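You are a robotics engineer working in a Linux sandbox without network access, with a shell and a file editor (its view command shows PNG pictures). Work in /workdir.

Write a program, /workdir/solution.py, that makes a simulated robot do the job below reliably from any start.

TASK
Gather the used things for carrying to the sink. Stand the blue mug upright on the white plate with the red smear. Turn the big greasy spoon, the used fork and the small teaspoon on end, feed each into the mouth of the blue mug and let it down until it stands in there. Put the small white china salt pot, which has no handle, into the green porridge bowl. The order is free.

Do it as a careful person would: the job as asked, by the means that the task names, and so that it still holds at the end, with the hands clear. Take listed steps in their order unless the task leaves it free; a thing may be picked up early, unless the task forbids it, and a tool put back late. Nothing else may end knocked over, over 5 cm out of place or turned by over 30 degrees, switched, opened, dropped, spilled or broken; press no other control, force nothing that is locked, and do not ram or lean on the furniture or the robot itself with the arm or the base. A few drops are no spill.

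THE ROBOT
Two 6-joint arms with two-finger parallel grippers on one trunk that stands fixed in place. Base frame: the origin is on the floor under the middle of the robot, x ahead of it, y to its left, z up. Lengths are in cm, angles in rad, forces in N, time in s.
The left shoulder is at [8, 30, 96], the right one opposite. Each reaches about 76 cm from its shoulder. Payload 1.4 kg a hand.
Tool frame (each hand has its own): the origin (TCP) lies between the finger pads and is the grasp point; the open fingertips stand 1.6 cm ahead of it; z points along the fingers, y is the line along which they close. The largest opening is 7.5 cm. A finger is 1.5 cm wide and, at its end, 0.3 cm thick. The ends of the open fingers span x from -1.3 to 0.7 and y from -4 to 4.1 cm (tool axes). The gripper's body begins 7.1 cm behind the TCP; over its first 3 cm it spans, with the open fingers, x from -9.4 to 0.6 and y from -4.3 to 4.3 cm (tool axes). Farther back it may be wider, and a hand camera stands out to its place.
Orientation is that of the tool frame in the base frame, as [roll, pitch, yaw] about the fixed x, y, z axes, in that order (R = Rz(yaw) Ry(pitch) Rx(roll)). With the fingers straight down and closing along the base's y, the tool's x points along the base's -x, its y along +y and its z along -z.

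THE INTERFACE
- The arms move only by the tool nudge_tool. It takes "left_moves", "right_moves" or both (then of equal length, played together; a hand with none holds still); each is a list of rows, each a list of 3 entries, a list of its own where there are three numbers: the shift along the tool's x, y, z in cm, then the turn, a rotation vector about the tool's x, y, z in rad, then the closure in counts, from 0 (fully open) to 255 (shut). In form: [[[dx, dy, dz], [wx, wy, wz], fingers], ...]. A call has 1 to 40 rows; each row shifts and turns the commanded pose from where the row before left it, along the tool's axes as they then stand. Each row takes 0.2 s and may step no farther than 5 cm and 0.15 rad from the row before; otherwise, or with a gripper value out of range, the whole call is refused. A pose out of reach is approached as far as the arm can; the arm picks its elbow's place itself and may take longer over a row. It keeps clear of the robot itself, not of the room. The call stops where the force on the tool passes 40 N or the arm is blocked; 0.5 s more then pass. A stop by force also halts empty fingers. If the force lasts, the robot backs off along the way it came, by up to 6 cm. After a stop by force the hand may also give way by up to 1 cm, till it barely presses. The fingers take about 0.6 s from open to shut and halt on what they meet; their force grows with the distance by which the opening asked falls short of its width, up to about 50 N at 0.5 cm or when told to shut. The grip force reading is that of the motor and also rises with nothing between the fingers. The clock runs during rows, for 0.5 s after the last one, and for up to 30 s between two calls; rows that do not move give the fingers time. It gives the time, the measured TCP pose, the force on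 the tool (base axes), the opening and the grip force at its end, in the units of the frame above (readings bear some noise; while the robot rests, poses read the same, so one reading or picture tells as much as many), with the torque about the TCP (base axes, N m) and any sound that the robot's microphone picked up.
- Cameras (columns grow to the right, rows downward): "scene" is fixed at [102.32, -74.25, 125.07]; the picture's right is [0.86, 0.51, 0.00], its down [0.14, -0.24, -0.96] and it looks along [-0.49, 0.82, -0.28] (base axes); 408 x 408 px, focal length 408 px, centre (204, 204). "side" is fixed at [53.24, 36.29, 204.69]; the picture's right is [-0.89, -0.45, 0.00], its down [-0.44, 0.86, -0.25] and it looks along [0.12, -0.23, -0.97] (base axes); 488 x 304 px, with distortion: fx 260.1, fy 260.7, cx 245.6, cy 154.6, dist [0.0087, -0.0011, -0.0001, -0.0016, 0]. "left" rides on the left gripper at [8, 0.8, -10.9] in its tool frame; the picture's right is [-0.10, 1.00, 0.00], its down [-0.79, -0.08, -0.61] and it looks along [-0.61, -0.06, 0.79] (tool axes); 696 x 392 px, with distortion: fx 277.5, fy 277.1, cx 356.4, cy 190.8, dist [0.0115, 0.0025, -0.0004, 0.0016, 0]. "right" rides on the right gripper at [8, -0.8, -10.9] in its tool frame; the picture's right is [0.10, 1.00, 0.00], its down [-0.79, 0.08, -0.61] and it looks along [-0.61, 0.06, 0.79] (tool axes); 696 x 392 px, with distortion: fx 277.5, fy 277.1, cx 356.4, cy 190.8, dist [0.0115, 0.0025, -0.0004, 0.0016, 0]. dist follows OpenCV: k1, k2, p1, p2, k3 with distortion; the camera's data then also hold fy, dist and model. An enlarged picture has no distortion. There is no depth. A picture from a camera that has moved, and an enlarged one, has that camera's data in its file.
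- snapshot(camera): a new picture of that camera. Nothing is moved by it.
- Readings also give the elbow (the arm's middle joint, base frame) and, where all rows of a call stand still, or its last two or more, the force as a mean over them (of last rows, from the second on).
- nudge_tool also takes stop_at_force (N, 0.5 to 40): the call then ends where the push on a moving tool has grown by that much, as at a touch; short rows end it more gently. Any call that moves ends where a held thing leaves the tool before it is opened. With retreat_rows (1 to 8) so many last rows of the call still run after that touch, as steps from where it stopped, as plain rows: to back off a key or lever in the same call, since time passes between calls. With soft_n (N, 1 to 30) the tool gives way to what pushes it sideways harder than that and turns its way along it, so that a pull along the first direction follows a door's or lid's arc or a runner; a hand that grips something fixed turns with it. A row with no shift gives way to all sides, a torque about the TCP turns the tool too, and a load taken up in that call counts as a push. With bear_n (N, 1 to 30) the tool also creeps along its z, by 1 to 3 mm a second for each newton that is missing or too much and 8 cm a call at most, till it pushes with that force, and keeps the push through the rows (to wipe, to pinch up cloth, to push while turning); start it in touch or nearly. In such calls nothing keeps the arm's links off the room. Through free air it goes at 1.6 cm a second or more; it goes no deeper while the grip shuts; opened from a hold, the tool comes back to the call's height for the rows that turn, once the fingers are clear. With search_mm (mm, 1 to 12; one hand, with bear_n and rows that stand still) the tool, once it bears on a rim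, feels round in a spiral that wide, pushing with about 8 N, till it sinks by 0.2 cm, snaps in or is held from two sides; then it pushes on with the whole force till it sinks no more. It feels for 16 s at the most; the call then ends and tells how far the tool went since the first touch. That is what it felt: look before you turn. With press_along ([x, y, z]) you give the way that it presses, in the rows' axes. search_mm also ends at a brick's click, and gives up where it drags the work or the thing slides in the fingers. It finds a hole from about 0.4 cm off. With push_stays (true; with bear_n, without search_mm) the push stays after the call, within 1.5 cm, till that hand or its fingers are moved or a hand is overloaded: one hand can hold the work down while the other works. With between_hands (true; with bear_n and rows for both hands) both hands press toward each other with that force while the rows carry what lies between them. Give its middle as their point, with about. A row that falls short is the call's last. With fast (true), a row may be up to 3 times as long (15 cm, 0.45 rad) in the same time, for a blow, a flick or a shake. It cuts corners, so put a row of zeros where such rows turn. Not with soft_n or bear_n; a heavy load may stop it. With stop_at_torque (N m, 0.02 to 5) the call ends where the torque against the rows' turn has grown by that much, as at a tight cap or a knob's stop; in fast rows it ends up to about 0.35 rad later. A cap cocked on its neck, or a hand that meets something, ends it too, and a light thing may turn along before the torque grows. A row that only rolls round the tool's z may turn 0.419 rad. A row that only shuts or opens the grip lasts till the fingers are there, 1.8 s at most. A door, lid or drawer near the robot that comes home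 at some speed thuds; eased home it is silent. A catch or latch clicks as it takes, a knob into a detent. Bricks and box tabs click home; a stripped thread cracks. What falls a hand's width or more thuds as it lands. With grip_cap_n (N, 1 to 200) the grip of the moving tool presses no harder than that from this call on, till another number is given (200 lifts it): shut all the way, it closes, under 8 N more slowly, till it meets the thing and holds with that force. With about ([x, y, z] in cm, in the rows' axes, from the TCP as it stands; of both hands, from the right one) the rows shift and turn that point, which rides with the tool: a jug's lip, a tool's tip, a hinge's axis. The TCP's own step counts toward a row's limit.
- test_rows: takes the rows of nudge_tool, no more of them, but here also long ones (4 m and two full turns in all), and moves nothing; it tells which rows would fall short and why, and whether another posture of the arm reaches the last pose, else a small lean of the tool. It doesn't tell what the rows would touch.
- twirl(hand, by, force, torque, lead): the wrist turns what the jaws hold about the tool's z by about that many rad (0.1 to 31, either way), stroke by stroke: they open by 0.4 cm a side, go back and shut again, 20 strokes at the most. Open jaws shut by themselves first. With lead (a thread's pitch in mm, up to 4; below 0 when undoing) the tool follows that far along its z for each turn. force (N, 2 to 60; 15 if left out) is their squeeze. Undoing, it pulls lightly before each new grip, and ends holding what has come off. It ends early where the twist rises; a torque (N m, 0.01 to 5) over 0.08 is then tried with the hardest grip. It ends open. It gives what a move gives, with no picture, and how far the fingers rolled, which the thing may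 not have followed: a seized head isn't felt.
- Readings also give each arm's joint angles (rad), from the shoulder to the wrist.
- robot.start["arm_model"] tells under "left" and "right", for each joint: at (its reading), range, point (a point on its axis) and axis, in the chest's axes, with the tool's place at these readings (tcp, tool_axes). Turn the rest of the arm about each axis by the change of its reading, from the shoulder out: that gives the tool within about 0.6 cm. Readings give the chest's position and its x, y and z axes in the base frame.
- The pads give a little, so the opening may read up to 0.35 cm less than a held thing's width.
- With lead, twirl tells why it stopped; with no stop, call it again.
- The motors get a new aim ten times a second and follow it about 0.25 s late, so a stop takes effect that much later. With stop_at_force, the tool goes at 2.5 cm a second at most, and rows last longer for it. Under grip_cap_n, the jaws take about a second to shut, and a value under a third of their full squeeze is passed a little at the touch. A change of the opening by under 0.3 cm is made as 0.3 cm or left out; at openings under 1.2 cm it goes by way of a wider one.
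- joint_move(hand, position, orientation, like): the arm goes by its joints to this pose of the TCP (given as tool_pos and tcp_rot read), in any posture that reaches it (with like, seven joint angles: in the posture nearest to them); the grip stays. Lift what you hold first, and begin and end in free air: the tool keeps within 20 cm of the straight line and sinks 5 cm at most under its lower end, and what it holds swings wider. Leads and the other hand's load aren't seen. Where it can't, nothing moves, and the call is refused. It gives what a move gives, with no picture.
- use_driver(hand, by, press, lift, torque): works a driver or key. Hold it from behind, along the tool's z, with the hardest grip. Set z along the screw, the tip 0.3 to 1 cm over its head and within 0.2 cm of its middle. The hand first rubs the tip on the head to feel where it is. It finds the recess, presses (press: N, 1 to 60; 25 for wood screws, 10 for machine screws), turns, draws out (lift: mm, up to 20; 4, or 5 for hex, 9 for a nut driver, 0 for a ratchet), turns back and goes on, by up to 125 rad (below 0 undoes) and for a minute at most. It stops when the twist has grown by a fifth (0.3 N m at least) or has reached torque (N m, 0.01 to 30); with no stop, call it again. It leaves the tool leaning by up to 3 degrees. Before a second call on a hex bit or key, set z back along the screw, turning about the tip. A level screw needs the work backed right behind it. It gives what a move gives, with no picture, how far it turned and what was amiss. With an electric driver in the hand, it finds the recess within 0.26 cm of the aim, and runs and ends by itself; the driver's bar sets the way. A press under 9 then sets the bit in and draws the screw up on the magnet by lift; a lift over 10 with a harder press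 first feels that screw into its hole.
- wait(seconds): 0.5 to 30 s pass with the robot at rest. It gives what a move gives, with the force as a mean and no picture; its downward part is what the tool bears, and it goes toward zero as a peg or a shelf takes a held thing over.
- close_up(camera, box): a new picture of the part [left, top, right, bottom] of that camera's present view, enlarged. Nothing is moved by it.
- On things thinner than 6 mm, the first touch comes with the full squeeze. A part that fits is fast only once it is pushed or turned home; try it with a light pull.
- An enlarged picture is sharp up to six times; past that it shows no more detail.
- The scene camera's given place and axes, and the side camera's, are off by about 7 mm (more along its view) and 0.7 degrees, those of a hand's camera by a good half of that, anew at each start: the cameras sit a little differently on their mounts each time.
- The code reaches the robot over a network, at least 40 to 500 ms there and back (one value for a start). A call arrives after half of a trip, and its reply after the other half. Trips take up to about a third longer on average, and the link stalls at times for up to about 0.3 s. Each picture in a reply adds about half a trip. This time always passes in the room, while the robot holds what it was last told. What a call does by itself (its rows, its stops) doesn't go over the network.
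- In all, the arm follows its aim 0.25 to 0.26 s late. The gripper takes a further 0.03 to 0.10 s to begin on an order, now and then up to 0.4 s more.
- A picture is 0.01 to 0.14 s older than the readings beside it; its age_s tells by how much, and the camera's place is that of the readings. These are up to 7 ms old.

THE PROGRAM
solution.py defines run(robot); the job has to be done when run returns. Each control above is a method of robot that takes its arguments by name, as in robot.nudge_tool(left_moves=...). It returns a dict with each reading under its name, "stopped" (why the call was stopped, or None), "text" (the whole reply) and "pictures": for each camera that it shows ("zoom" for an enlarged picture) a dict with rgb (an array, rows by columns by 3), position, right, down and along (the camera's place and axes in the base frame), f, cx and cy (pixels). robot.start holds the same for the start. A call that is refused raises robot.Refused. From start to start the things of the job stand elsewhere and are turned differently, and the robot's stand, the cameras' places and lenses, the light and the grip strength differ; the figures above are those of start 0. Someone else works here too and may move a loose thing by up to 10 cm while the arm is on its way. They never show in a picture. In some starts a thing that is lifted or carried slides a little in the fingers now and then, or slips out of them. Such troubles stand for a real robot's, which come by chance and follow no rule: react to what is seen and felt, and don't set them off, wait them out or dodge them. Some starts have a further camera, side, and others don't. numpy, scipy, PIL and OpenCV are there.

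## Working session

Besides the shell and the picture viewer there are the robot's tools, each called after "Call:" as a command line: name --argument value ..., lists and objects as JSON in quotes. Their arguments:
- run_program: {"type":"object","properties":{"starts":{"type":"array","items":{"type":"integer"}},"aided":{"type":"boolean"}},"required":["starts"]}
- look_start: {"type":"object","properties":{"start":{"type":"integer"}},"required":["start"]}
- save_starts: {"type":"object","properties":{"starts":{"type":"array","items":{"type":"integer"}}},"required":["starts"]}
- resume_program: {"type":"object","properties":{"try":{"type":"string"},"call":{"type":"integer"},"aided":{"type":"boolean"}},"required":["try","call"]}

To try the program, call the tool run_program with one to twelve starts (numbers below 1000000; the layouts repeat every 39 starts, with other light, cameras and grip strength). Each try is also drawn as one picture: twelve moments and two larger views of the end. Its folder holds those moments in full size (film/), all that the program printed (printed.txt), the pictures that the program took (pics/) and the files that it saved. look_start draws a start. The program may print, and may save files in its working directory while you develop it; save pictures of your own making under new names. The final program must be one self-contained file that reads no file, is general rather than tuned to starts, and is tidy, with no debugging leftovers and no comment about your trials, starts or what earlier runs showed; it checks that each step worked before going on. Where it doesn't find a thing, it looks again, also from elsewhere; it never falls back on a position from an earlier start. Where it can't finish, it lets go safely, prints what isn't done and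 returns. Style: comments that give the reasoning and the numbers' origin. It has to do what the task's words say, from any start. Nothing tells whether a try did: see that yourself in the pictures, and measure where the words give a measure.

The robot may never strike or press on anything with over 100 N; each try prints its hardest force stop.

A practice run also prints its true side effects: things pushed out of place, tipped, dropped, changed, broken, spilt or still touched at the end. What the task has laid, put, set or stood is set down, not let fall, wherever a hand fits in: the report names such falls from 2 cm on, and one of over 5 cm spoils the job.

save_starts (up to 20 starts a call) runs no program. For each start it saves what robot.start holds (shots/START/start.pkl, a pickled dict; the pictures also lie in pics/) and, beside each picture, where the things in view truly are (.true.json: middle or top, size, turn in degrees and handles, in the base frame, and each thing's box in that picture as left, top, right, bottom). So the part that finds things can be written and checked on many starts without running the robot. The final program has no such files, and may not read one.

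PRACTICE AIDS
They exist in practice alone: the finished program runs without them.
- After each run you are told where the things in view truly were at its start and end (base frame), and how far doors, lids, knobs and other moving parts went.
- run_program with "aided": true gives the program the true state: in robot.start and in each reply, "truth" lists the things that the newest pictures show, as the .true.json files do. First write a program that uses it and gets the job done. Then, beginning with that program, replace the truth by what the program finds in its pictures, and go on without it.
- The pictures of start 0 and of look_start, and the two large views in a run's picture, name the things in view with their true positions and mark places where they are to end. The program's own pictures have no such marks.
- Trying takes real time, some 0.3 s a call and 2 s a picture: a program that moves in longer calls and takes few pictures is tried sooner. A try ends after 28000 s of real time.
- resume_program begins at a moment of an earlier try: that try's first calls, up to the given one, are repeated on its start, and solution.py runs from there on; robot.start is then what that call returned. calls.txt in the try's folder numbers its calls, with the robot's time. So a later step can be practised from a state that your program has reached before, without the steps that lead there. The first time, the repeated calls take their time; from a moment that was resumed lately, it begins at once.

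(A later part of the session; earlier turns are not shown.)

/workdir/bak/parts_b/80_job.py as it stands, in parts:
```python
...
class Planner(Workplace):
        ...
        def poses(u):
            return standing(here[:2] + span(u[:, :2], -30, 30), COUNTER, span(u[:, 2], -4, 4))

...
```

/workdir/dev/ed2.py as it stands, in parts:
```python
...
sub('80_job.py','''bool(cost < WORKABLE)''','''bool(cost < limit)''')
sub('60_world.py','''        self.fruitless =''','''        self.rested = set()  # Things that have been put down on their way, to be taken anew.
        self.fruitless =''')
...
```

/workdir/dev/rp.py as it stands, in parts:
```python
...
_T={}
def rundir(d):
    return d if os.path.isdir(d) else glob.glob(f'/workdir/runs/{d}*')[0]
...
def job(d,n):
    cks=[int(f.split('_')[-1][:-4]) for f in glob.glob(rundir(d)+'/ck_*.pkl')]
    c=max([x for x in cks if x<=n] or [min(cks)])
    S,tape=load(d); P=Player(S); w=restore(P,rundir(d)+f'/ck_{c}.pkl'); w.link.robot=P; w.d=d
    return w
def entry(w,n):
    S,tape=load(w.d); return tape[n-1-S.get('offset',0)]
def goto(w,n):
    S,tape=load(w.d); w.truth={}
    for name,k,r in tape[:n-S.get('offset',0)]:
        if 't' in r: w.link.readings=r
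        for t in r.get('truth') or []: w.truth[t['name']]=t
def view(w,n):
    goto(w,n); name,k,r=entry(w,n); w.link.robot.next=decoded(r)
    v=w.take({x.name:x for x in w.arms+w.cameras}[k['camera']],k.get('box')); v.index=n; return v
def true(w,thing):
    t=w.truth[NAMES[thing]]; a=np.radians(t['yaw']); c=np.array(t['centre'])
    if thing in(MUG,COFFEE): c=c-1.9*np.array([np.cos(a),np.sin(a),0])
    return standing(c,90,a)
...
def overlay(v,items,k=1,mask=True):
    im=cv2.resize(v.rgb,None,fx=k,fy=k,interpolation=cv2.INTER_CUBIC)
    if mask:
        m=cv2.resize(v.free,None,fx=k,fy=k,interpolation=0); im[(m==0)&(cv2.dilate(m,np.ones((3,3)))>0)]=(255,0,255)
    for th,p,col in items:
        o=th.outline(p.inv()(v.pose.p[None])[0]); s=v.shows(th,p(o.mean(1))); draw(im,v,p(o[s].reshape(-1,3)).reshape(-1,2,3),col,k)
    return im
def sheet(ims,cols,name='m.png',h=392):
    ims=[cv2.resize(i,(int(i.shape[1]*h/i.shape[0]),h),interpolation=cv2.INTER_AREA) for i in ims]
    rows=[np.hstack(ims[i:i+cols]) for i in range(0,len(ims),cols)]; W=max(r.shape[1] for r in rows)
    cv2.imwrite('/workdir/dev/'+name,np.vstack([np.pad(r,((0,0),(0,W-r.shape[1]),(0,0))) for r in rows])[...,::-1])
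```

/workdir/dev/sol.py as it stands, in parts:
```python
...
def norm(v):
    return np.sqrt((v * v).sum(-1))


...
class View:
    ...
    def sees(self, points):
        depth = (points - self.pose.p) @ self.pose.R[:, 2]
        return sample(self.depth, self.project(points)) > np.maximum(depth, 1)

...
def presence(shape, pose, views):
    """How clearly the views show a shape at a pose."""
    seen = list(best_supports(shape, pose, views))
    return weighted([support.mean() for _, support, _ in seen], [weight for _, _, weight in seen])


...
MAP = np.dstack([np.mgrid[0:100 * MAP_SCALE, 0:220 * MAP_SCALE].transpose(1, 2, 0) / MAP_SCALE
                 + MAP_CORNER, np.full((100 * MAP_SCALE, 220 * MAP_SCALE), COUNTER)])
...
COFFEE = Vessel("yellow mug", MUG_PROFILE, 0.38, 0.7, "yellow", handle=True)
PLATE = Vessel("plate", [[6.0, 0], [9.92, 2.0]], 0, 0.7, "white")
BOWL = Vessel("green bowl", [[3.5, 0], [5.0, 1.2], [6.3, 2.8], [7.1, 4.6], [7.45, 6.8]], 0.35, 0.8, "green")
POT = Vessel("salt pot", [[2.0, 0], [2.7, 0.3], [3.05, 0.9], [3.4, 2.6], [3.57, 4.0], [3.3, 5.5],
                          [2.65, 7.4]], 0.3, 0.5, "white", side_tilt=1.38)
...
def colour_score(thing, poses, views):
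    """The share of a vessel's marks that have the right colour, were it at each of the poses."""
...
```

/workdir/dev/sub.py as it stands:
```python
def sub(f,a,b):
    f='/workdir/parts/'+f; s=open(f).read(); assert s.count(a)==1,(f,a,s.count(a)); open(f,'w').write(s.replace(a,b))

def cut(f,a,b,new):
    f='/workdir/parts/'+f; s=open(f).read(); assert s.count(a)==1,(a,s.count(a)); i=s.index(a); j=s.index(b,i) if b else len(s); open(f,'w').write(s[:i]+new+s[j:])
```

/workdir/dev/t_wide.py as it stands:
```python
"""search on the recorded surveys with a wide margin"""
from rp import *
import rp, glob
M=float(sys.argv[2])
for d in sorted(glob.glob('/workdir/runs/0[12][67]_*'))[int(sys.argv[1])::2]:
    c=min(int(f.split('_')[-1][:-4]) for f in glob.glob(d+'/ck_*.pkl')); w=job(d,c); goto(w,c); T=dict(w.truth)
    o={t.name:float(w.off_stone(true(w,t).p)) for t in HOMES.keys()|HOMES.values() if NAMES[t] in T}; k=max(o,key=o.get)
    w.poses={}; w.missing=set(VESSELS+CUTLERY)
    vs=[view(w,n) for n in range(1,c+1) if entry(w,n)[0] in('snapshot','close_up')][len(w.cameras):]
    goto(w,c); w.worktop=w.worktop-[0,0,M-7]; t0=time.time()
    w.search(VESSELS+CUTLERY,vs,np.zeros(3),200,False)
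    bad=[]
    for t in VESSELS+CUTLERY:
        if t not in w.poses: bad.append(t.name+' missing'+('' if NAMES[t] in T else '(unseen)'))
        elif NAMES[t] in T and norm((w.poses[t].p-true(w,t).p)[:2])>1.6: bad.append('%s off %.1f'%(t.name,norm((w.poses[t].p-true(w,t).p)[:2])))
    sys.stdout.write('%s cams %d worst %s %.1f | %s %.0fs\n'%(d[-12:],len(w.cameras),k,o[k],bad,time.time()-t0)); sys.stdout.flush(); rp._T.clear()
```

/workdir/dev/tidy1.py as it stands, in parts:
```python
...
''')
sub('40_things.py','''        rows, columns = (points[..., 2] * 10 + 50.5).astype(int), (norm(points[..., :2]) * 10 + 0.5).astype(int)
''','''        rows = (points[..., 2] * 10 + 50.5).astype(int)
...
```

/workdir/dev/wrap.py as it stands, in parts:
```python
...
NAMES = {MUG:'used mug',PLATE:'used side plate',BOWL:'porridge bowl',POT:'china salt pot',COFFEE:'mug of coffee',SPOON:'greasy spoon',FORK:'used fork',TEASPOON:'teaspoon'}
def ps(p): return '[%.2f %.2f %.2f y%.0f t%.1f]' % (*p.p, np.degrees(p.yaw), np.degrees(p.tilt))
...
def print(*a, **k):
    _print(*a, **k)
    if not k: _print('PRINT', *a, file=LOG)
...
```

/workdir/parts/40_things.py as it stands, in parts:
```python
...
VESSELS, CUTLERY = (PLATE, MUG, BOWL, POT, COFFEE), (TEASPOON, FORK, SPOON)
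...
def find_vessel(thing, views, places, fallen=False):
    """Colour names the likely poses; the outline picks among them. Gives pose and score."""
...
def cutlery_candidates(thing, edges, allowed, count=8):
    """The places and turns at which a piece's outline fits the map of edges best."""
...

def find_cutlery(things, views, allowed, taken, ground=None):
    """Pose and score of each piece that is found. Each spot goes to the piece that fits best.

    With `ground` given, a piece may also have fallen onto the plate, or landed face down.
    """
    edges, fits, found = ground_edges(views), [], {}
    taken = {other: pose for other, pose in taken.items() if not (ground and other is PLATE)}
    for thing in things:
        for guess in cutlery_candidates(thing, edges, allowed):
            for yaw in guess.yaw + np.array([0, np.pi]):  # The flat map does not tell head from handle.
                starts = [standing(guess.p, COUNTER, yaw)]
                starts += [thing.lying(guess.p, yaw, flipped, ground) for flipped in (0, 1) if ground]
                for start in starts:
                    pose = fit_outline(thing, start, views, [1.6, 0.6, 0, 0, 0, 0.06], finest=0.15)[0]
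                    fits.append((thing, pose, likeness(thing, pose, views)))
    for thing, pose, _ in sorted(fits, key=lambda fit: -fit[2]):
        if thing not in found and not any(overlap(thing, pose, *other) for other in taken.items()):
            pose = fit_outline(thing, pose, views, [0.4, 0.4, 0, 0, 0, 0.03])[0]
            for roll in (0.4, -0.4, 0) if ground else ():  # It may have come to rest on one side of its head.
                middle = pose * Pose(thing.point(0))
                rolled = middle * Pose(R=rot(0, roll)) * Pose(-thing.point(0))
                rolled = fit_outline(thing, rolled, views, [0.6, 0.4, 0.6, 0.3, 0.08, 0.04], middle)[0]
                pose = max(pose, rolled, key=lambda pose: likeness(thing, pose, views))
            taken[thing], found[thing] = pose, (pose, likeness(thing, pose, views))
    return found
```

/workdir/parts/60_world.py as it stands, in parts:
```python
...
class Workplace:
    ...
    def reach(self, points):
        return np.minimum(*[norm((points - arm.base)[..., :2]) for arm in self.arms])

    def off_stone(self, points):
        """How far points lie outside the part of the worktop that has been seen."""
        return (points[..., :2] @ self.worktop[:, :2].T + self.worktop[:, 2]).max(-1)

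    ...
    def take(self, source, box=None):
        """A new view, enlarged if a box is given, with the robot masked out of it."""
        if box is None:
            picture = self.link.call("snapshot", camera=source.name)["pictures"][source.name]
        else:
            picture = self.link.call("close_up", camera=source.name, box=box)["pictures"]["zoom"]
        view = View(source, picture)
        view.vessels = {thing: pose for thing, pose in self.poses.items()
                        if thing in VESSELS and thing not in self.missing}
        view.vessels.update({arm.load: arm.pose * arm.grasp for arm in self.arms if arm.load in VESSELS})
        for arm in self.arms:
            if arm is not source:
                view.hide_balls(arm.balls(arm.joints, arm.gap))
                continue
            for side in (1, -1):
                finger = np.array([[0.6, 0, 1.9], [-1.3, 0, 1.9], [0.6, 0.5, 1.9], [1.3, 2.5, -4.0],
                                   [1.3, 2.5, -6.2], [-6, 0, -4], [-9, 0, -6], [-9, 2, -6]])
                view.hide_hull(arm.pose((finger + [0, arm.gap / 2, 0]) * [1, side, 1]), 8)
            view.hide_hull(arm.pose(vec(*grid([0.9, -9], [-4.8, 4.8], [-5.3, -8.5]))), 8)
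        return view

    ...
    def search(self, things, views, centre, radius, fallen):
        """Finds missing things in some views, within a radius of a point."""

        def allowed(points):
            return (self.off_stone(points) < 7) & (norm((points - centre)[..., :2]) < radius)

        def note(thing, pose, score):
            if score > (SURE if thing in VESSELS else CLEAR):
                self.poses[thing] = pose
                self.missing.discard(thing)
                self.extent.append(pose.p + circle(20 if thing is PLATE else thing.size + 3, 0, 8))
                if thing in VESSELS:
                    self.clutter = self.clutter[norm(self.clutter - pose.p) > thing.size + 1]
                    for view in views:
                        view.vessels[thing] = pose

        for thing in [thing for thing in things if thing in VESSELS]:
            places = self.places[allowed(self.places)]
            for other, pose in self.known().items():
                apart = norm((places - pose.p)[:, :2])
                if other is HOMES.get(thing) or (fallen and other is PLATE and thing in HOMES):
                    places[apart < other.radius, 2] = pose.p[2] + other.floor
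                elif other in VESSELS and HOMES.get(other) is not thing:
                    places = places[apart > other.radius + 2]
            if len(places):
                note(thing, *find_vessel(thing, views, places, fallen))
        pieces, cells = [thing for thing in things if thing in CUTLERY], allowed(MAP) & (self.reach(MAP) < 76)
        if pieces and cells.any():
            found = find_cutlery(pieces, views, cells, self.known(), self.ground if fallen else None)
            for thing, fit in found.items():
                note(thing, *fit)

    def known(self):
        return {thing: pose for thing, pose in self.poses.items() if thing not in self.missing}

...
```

```bash
cd /workdir/dev; ls ../runs/*/tape.pkl | wc -l; ls ../runs/*/tape.pkl | cut -d/ -f3 | tr '\n' ' '; pgrep -fa t_wide; cat dry0.txt; sed -i "s#for d in sorted(glob.glob('/workdir/runs/0\[12\]\[67\]_\*'))#for d in sorted(x[:-9] for x in glob.glob('/workdir/runs/0[12][67]_*/tape.pkl'))#" t_wide.py; pkill -f t_wide; (OMP_NUM_THREADS=1 python3 t_wide.py 0 25 > dry0.txt 2>&1 &); OMP_NUM_THREADS=1 timeout 560 python3 t_wide.py 1 25 > dry1.txt 2>&1; cat dry0.txt dry1.txt
```

```text
76
016_start100 cams 2 worst salt pot 4.5 | [] 27s
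016_start110 cams 2 worst green bowl -0.5 | [] 22s
/016_start81 cams 2 worst blue mug 2.5 | ['salt pot missing'] 23s
/016_start88 cams 1 worst salt pot 9.6 | ['plate off 1.7', 'green bowl off 2.8', 'salt pot off 2.2', 'yellow mug off 1.9', 'fork off 1.7'] 23s
/016_start90 cams 2 worst salt pot 0.8 | [] 29s
/016_start95 cams 1 worst salt pot 1.7 | [] 22s
017_start107 cams 2 worst big spoon -4.6 | [] 27s
/017_start39 cams 2 worst green bowl -1.1 | [] 22s
/017_start46 cams 1 worst blue mug 8.7 | ['yellow mug missing', 'teaspoon missing'] 21s
/017_start69 cams 2 worst green bowl -3.5 | [] 20s
/017_start81 cams 2 worst green bowl -5.0 | ['salt pot missing'] 23s
/017_start90 cams 2 worst salt pot 1.5 | [] 29s
026_start120 cams 2 worst green bowl -4.3 | [] 21s
026_start125 cams 2 worst green bowl -2.6 | [] 26s
026_start131 cams 1 worst big spoon -4.5 | [] 21s
026_start137 cams 1 worst big spoon -2.6 | [] 22s
026_start140 cams 2 worst salt pot -8.2 | [] 23s
026_start144 cams 1 worst salt pot 4.1 | [] 21s
027_start145 cams 1 worst green bowl -2.3 | [] 22s
027_start148 cams 2 worst salt pot -0.8 | ['salt pot missing'] 28s
027_start151 cams 2 worst big spoon -3.0 | [] 18s
027_start153 cams 2 worst green bowl 3.7 | [] 26s
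016_start108 cams 2 worst big spoon -4.0 | [] 19s
016_start114 cams 1 worst green bowl 10.2 | [] 24s
/016_start84 cams 2 worst salt pot -8.9 | [] 21s
/016_start89 cams 2 worst green bowl -4.8 | [] 23s
/016_start91 cams 2 worst green bowl -4.8 | [] 23s
017_start100 cams 2 worst salt pot 4.8 | [] 27s
017_start116 cams 2 worst green bowl 5.9 | [] 21s
/017_start42 cams 1 worst salt pot -2.8 | [] 22s
/017_start57 cams 2 worst green bowl -4.7 | [] 25s
/017_start75 cams 2 worst green bowl 2.7 | [] 23s
/017_start88 cams 2 worst salt pot -2.1 | [] 29s
026_start117 cams 1 worst green bowl -2.5 | [] 18s
026_start122 cams 2 worst salt pot 0.6 | [] 23s
026_start126 cams 1 worst green bowl -3.4 | ['salt pot missing'] 21s
026_start133 cams 1 worst green bowl 0.4 | [] 21s
026_start138 cams 2 worst green bowl -4.9 | ['salt pot missing'] 21s
026_start142 cams 2 worst teaspoon -6.4 | [] 22s
027_start129 cams 1 worst salt pot 2.8 | [] 20s
027_start147 cams 2 worst blue mug -4.3 | [] 25s
027_start150 cams 2 worst big spoon -2.5 | [] 23s
027_start152 cams 1 worst green bowl 1.3 | ['big spoon missing'] 22s
027_start154 cams 1 worst green bowl 7.1 | ['green bowl missing', 'yellow mug missing'] 22s
027_start156 cams 2 worst green bowl 4.8 | [] 29s
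```

```bash
cd /workdir/dev; cat > ed3.py <<'EOF'
from sub import *
cut('60_world.py','''        def allowed(points):
''','''        def note(thing, pose, score):''','''        def zones(points):
            """On the matched stone, and beyond it, where floor and cupboards would crowd out the rest."""
            near, off = norm((points - centre)[..., :2]) < radius, self.off_stone(points)
            return near & (off < 7), near & (off >= 7) & (off < 25)

''')
cut('60_world.py','''            places = self.places[allowed(self.places)]
''','''            for other, pose in self.known().items():''','''            places = self.places.copy()
''')
cut('60_world.py','''            if len(places):
                note(thing, *find_vessel''','''    def known(self):''','''            fits = [find_vessel(thing, views, places[zone], fallen) for zone in zones(places) if zone.any()]
            if fits:
                note(thing, *max(fits, key=lambda fit: fit[1]))
        pieces, reached = [thing for thing in things if thing in CUTLERY], self.reach(MAP) < 76
        cells = [zone & reached for zone in zones(MAP) if (zone & reached).any()]
        if pieces and cells:
            found = find_cutlery(pieces, views, cells, self.known(), self.ground if fallen else None)
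            for thing, fit in found.items():
                note(thing, *fit)

''')
sub('40_things.py','def find_cutlery(things, views, allowed, taken, ground=None):','def find_cutlery(things, views, zones, taken, ground=None):')
sub('40_things.py','''        for guess in cutlery_candidates(thing, edges, allowed):
''','''        for guess in [guess for zone in zones for guess in cutlery_candidates(thing, edges, zone)]:
''')
EOF
python3 ed3.py; ./build.sh; cat > t_wide.py <<'EOF'
"""search on the recorded surveys; scores by zone"""
from rp import *
import rp, glob
FALLEN=len(sys.argv)>2
fv=rp.find_vessel; lk=rp.likeness; notes=[]
def fv2(thing,views,places,fallen=False):
    p,s=fv(thing,views,places,fallen); notes.append((thing,p,s)); return p,s
def lk2(thing,pose,views):
    s=lk(thing,pose,views); notes.append((thing,pose,s)); return s
rp.find_vessel=fv2; rp.likeness=lk2
for d in sorted(x[:-9] for x in glob.glob('/workdir/runs/0[12][67]_*/tape.pkl'))[int(sys.argv[1])::2]:
    c=min(int(f.split('_')[-1][:-4]) for f in glob.glob(d+'/ck_*.pkl')); w=job(d,c); goto(w,c); T=dict(w.truth)
    w.poses={}; w.missing=set(VESSELS+CUTLERY); notes.clear()
    vs=[view(w,n) for n in range(1,c+1) if entry(w,n)[0] in('snapshot','close_up')][len(w.cameras):]
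    goto(w,c); t0=time.time()
    w.search(VESSELS+CUTLERY,vs,np.zeros(3),200,FALLEN)
    bad=[]; out=[]
    for t in VESSELS+CUTLERY:
        if NAMES[t] not in T: continue
        e=lambda p: norm((p.p-true(w,t).p)[:2])
        if t not in w.poses: bad.append(t.name+' missing')
        elif e(w.poses[t])>1.6: bad.append('%s off %.1f'%(t.name,e(w.poses[t])))
        others=[true(w,x).p for x in CUTLERY if NAMES[x] in T] if t in CUTLERY else [true(w,t).p]
        far=lambda p: min(norm((p.p-o)[:2]) for o in others)>5
        g=lambda f: max([0]+[s for x,p,s in notes if x is t and f(p)])
        out.append('%s %02.0f/%02.0f/%02.0f'%(t.name[:2],100*g(lambda p:e(p)<3),100*g(lambda p:far(p) and w.off_stone(p.p)<7),100*g(lambda p:far(p) and w.off_stone(p.p)>=7)))
    sys.stdout.write('%s c%d %s %s %.0fs\n'%(d[-12:].replace('start',''),len(w.cameras),' '.join(out),bad or '',time.time()-t0)); sys.stdout.flush(); rp._T.clear()
EOF
(OMP_NUM_THREADS=1 python3 t_wide.py 0 > dry0.txt 2>&1 &); (OMP_NUM_THREADS=1 python3 t_wide.py 1 > dry1.txt 2>&1 &) ; sleep 575; cat dry0.txt dry1.txt | wc -l
```

```text
26
```

```bash
cd /workdir/dev; for i in $(seq 56); do pgrep -f t_wide >/dev/null || break; sleep 10; done; cat dry0.txt dry1.txt | cut -c1-210
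```

```text
016_100 c2 pl 57/00/09 bl 53/00/00 gr 41/00/00 sa 70/00/00 ye 51/00/00 te 54/26/25 fo 54/29/27 bi 61/16/20  38s
016_110 c2 pl 50/00/07 bl 48/00/06 gr 47/11/00 sa 66/18/00 ye 56/00/05 te 61/26/21 fo 61/25/19 bi 54/17/23  43s
/016_81 c2 pl 60/00/12 bl 40/00/00 gr 47/00/02 sa 68/00/13 ye 56/00/04 te 56/24/23 fo 51/19/20 bi 48/14/22  46s
/016_88 c1 pl 48/00/12 bl 49/00/06 gr 27/00/07 sa 44/00/00 ye 58/09/00 te 56/22/19 fo 46/36/22 bi 44/23/23 ['plate off 1.7', 'green bowl off 2.8', 'salt pot off 2.2', 'yellow mug off 1.9', 'fork off 1.7'] 40s
/016_90 c2 pl 64/00/12 bl 46/00/06 gr 47/00/09 sa 74/00/15 ye 56/00/07 te 57/22/19 fo 65/23/15 bi 59/15/21  59s
/016_95 c1 pl 60/00/09 bl 44/00/04 gr 34/00/07 sa 68/00/17 ye 45/00/01 te 64/24/27 fo 47/32/19 bi 53/21/23  35s
017_107 c2 pl 52/00/25 bl 52/06/00 gr 55/00/07 sa 74/00/15 ye 53/06/00 te 58/21/13 fo 59/10/16 bi 56/20/12  47s
/017_39 c2 pl 55/08/00 bl 45/00/06 gr 47/00/07 sa 72/00/13 ye 57/00/05 te 59/19/08 fo 59/25/09 bi 54/18/06  38s
/017_46 c1 pl 43/00/09 bl 42/00/00 gr 42/00/00 sa 75/00/13 ye 00/12/00 te 00/32/26 fo 57/31/27 bi 51/24/21 ['yellow mug missing', 'teaspoon missing'] 36s
/017_69 c2 pl 56/00/10 bl 51/00/08 gr 52/00/10 sa 65/15/00 ye 58/00/08 te 59/25/27 fo 56/23/29 bi 59/11/31  36s
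/017_81 c2 pl 56/00/09 bl 44/00/04 gr 49/00/06 sa 67/00/10 ye 58/06/00 te 57/21/09 fo 56/21/10 bi 41/19/09  42s
/017_90 c2 pl 66/00/13 bl 47/00/08 gr 48/00/08 sa 73/00/15 ye 56/00/08 te 56/18/20 fo 66/22/15 bi 59/16/19  51s
026_120 c2 pl 59/00/17 bl 44/00/05 gr 46/00/07 sa 70/00/17 ye 59/00/05 te 53/22/11 fo 54/20/17 bi 52/13/15  44s
026_125 c2 pl 66/00/07 bl 50/00/04 gr 51/00/07 sa 72/00/11 ye 52/00/02 te 54/19/09 fo 56/25/15 bi 51/22/18  42s
026_131 c1 pl 55/00/11 bl 51/00/09 gr 48/00/07 sa 73/00/19 ye 62/00/09 te 66/20/23 fo 52/20/27 bi 58/15/17  41s
026_137 c1 pl 47/00/09 bl 51/00/06 gr 38/00/07 sa 71/00/15 ye 55/00/06 te 62/15/28 fo 51/31/23 bi 54/14/26  41s
026_140 c2 pl 53/00/10 bl 55/12/00 gr 52/00/07 sa 65/00/19 ye 46/12/00 te 65/29/30 fo 68/20/29 bi 60/26/16  44s
026_144 c1 pl 46/00/15 bl 52/00/05 gr 39/00/09 sa 50/00/41 ye 54/00/06 te 57/26/11 fo 57/25/15 bi 60/27/14  33s
027_145 c1 pl 47/00/17 bl 55/00/05 gr 48/00/06 sa 72/22/00 ye 51/00/05 te 54/19/12 fo 56/17/14 bi 47/23/09  40s
027_148 c2 pl 50/00/09 bl 51/00/05 gr 52/00/06 sa 50/00/15 ye 57/00/03 te 57/21/12 fo 58/21/18 bi 58/16/10  47s
027_151 c2 pl 70/00/12 bl 56/00/07 gr 55/00/05 sa 79/15/00 ye 62/00/05 te 66/21/30 fo 67/28/23 bi 60/16/20  36s
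027_153 c2 pl 37/00/08 bl 42/00/07 gr 54/00/00 sa 61/00/16 ye 54/00/07 te 60/16/18 fo 54/24/18 bi 50/15/08  47s
027_155 c1 pl 61/00/11 bl 47/00/07 gr 45/00/00 sa 62/15/00 ye 50/00/05 te 65/14/24 fo 49/18/17 bi 59/20/18  32s
027_159 c1 pl 55/00/12 bl 49/00/11 gr 42/00/06 sa 67/00/13 ye 56/08/00 te 53/20/22 fo 51/19/21 bi 48/21/18  51s
016_108 c2 pl 53/00/09 bl 52/00/04 gr 56/00/07 sa 75/00/15 ye 59/00/04 te 57/25/20 fo 60/25/28 bi 59/13/21  40s
016_114 c1 pl 45/00/13 bl 55/00/09 gr 46/00/00 sa 63/00/16 ye 34/00/00 te 58/17/11 fo 48/30/21 bi 57/15/24  39s
/016_84 c2 pl 73/00/09 bl 55/00/05 gr 50/00/08 sa 75/00/10 ye 68/00/05 te 60/22/14 fo 60/26/18 bi 57/23/12  46s
/016_89 c2 pl 47/00/07 bl 55/00/09 gr 51/00/06 sa 70/00/09 ye 64/00/09 te 57/24/17 fo 64/28/16 bi 54/16/14  46s
/016_91 c2 pl 63/00/10 bl 55/00/08 gr 56/00/10 sa 68/00/15 ye 57/00/08 te 59/16/31 fo 64/25/31 bi 58/14/26  48s
017_100 c2 pl 58/00/09 bl 52/00/00 gr 40/00/00 sa 70/00/00 ye 50/00/00 te 54/27/16 fo 53/29/29 bi 60/22/20  40s
017_116 c2 pl 64/00/19 bl 55/00/05 gr 46/00/00 sa 77/00/15 ye 54/00/05 te 64/14/11 fo 51/20/11 bi 51/16/16  36s
/017_42 c1 pl 60/00/19 bl 48/00/02 gr 43/00/09 sa 83/00/16 ye 59/00/02 te 46/21/11 fo 56/32/13 bi 52/19/11  36s
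/017_57 c2 pl 57/00/18 bl 54/00/05 gr 46/00/06 sa 74/00/13 ye 62/00/05 te 57/19/11 fo 56/26/17 bi 50/16/16  42s
/017_75 c2 pl 60/00/09 bl 50/00/09 gr 39/00/00 sa 67/00/12 ye 57/00/09 te 60/17/18 fo 46/23/19 bi 56/18/21  42s
/017_88 c2 pl 69/00/09 bl 51/00/05 gr 45/00/08 sa 76/00/10 ye 57/00/05 te 59/24/19 fo 48/21/23 bi 53/22/20  56s
026_117 c1 pl 56/00/17 bl 40/00/26 gr 43/00/09 sa 81/18/00 ye 51/00/24 te 60/16/13 fo 59/29/27 bi 52/21/28  34s
026_122 c2 pl 46/00/10 bl 51/00/03 gr 51/00/05 sa 66/00/12 ye 57/00/03 te 59/24/21 fo 57/22/17 bi 49/21/18  46s
026_126 c1 pl 38/00/10 bl 54/00/05 gr 41/00/07 sa 54/00/17 ye 50/00/05 te 59/14/23 fo 55/21/26 bi 52/21/27  39s
026_133 c1 pl 48/00/12 bl 53/07/00 gr 41/00/08 sa 68/00/16 ye 61/00/03 te 67/14/25 fo 49/18/16 bi 53/19/19  37s
026_138 c2 pl 55/00/14 bl 56/00/05 gr 54/00/04 sa 61/00/11 ye 59/00/05 te 62/22/14 fo 56/21/13 bi 53/19/25  41s
026_142 c2 pl 58/00/19 bl 57/00/00 gr 55/09/00 sa 79/00/12 ye 61/00/03 te 62/25/18 fo 61/27/17 bi 57/16/18  41s
027_129 c1 pl 70/00/15 bl 44/00/11 gr 49/00/06 sa 56/00/14 ye 56/00/10 te 58/19/11 fo 55/19/15 bi 60/12/16  34s
027_147 c2 pl 48/00/13 bl 46/00/06 gr 45/00/14 sa 57/00/16 ye 53/00/06 te 54/22/23 fo 54/25/22 bi 56/16/20  44s
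027_150 c2 pl 44/00/11 bl 53/00/06 gr 55/00/05 sa 80/00/10 ye 60/00/03 te 57/15/21 fo 65/35/12 bi 55/29/15  44s
027_152 c1 pl 50/16/00 bl 47/00/05 gr 41/00/09 sa 66/00/19 ye 53/00/07 te 58/22/26 fo 66/25/16 bi 33/15/20 ['big spoon missing'] 41s
027_154 c1 pl 69/00/08 bl 48/00/00 gr 11/00/00 sa 72/14/00 ye 16/04/00 te 38/26/23 fo 49/20/15 bi 58/21/14 ['green bowl missing', 'yellow mug missing'] 35s
027_156 c2 pl 47/00/13 bl 41/00/03 gr 42/00/00 sa 57/00/20 ye 56/00/09 te 58/19/10 fo 63/24/10 bi 48/20/10  47s
```

```bash
cd /workdir/dev; ./lg 027_start154 1 22 'settle\|withdraw' | cut -c1-170; ./lg 017_start46 1 14 'settle\|withdraw' | cut -c1-170; grep -h 'survey()' ../runs/0[12][67]_*/log.txt | sed 's/.*missing//' | sort | uniq -c; cat > t_a.py <<'EOF'
from rp import *
import rp
ims=[]
w=job('026_start144',30); goto(w,30)
vs=[view(w,n) for n in range(1,31) if entry(w,n)[0] in('snapshot','close_up')][1:]
off=w.off_stone(w.places); pl=w.places[(off>=7)&(off<25)&(norm(w.places-w.poses[POT].p)>8)]
p,s=find_vessel(POT,vs,pl); print(ps(p),s,'off',w.off_stone(p.p),'reach',w.reach(p.p),'from plate',norm(p.p-w.poses[PLATE].p))
ims+=[overlay(v,[(POT,p,(0,255,0))]) for v in vs if v.sees(p(POT.hull)).mean()>.3][:3]
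w=job('027_start154',0); c=w.link.readings; n1=min(int(f.split('_')[-1][:-4]) for f in glob.glob(rundir('027_start154')+'/ck_*.pkl')); goto(w,n1)
T=[(t,true(w,t),(255,0,0)) for t in (BOWL,COFFEE)]
vs=[view(w,n) for n in range(1,n1+1) if entry(w,n)[0] in('snapshot','close_up')][1:]
for t,p,_ in T: print(t.name,[(v.index,round(float(v.sees(p(t.hull)).mean()),1),round(float(presence(t,p,[v])),2)) for v in vs], colour_score(t,p[None],vs))
while len(ims)%3: ims.append(ims[0]*0)
ims+=[overlay(v,T) for v in vs if max(v.sees(p(t.hull)).mean() for t,p,_ in T)>.3][:6]
sheet(ims,3,h=300)
EOF
python3 t_a.py
```

```text
/workdir/runs/027_start154
DROP ('side',)
 presence plate [57.57 15.20 90.00 y0 t0.0] 0.05 sc:0.05 ERR [0.6 5.2 0. ] y-90.0 t0
 presence plate [56.62 10.12 90.00 y0 t0.0] 0.81 ERR [-0.4 0.1 0. ] y-90.0 t0
 presence blue mug [68.76 -15.49 90.00 y-160 t0.0] 0.52 ERR [-0.3 0.1 0. ] y-158.0 t0
 presence green bowl [68.48 40.92 90.00 y0 t0.0] 0.1 ERR [-0.3 -0.1 0. ] y136.0 t0
 presence salt pot [51.14 48.54 90.00 y0 t0.0] 0.74 ERR [-0.3 0.1 0. ] y32.0 t0
 presence yellow mug [66.62 21.71 90.00 y4 t0.0] 0.13 ERR [-5.5 0.3 0. ] y-120.0 t0
0-34 survey() {plate:[56.62 10.12 90.00 y0 t0.0] blue mug:[68.76 -15.49 90.00 y-160 t0.0] salt pot:[51.14 48.54 90.00 y0 t0.0] big spoon:[47.91 -7.70 90.00 y-0 t0.0] fork
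 presence green bowl [68.58 41.31 90.00 y0 t0.0] 0.43 ERR [-0.2 0.3 0. ] y136.0 t0
34-61 seek(green bowl) 
61-61 plan_grasp(salt pot) -> (left [51.02 48.45 95.49 y-144 t125.5]) 
 presence salt pot [50.99 48.34 90.07 y0 t0.0] 0.5 sc:0.60 le:0.47 ri:0.49 ERR [-0.4 -0.1 0.1] y32.0 t0
 presence salt pot [50.85 48.44 90.25 y0 t0.0] 0.46 sc:0.57 le:0.42 ri:0.50 ERR [-0.5 0. 0.3] y32.0 t0
/workdir/runs/017_start46
DROP ('side',)
 presence plate [27.90 18.81 90.00 y0 t0.0] 0.03 sc:0.03 ERR [-19.1 -6.2 0. ] y-90.0 t0
 presence plate [46.77 25.09 90.00 y0 t0.0] 0.67 ERR [-0.2 0.1 0. ] y-90.0 t0
 presence blue mug [66.87 -12.30 90.00 y-76 t0.0] 0.42 ERR [-0.8 -0.1 0. ] y-76.0 t0
 presence green bowl [56.81 53.40 90.00 y0 t0.0] 0.43 ERR [-0.4 -0.2 0. ] y-90.0 t0
 presence salt pot [33.27 56.99 90.00 y0 t0.0] 0.8 ERR [-0. -0.2 0. ] y-38.0 t0
 presence yellow mug [35.55 -72.85 90.00 y-172 t0.0] 0.3 ERR [ -30.3 -109.6 0. ] y-120.0 t0
0-32 survey() {plate:[46.77 25.09 90.00 y0 t0.0] blue mug:[66.87 -12.30 90.00 y-76 t0.0] green bowl:[56.81 53.40 90.00 y0 t0.0] salt pot:[33.27 56.99 90.00 y0 t0.0] fork:
32-32 plan_grasp(salt pot) -> (left [32.96 56.28 95.37 y-114 t127.9]) 
 presence salt pot [33.24 56.77 89.92 y0 t0.0] 0.53 sc:0.63 le:0.46 ri:0.52 ERR [-0.1 -0.4 -0.1] y-38.0 t0
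     45  ()
      1  (green bowl yellow mug)
      1  (salt pot)
      1  (yellow mug teaspoon)
[85.58 12.40 90.00 y0 t0.0] 0.4064201553456978 off 15.355561414863194 reach 81.5213249718682 from plate 60.92148139899716
green bowl [(6, 1.0, 0.1), (7, 0.0, 0.0), (8, 0.0, 0.0), (10, 0.0, 0.0), (12, 0.0, 0.0), (14, 0.0, 0.0), (16, 0.0, 0.0), (18, 0.0, 0.0), (20, 0.2, 0.03), (23, 0.0, 0.0), (25, 0.0, 0.0), (27, 0.0, 0.0), (29, 0.0, 0.0), (31, 0.0, 0.0), (33, 0.0, 0.0)] [0.76]
yellow mug [(6, 1.0, 0.16), (7, 0.0, 0.0), (8, 0.0, 0.0), (10, 0.0, 0.0), (12, 0.0, 0.0), (14, 0.0, 0.0), (16, 0.0, 0.0), (18, 0.3, 0.0), (20, 0.0, 0.0), (23, 0.0, 0.0), (25, 0.0, 0.0), (27, 0.0, 0.0), (29, 0.0, 0.0), (31, 0.0, 0.0), (33, 0.0, 0.0)] [0.87]
```

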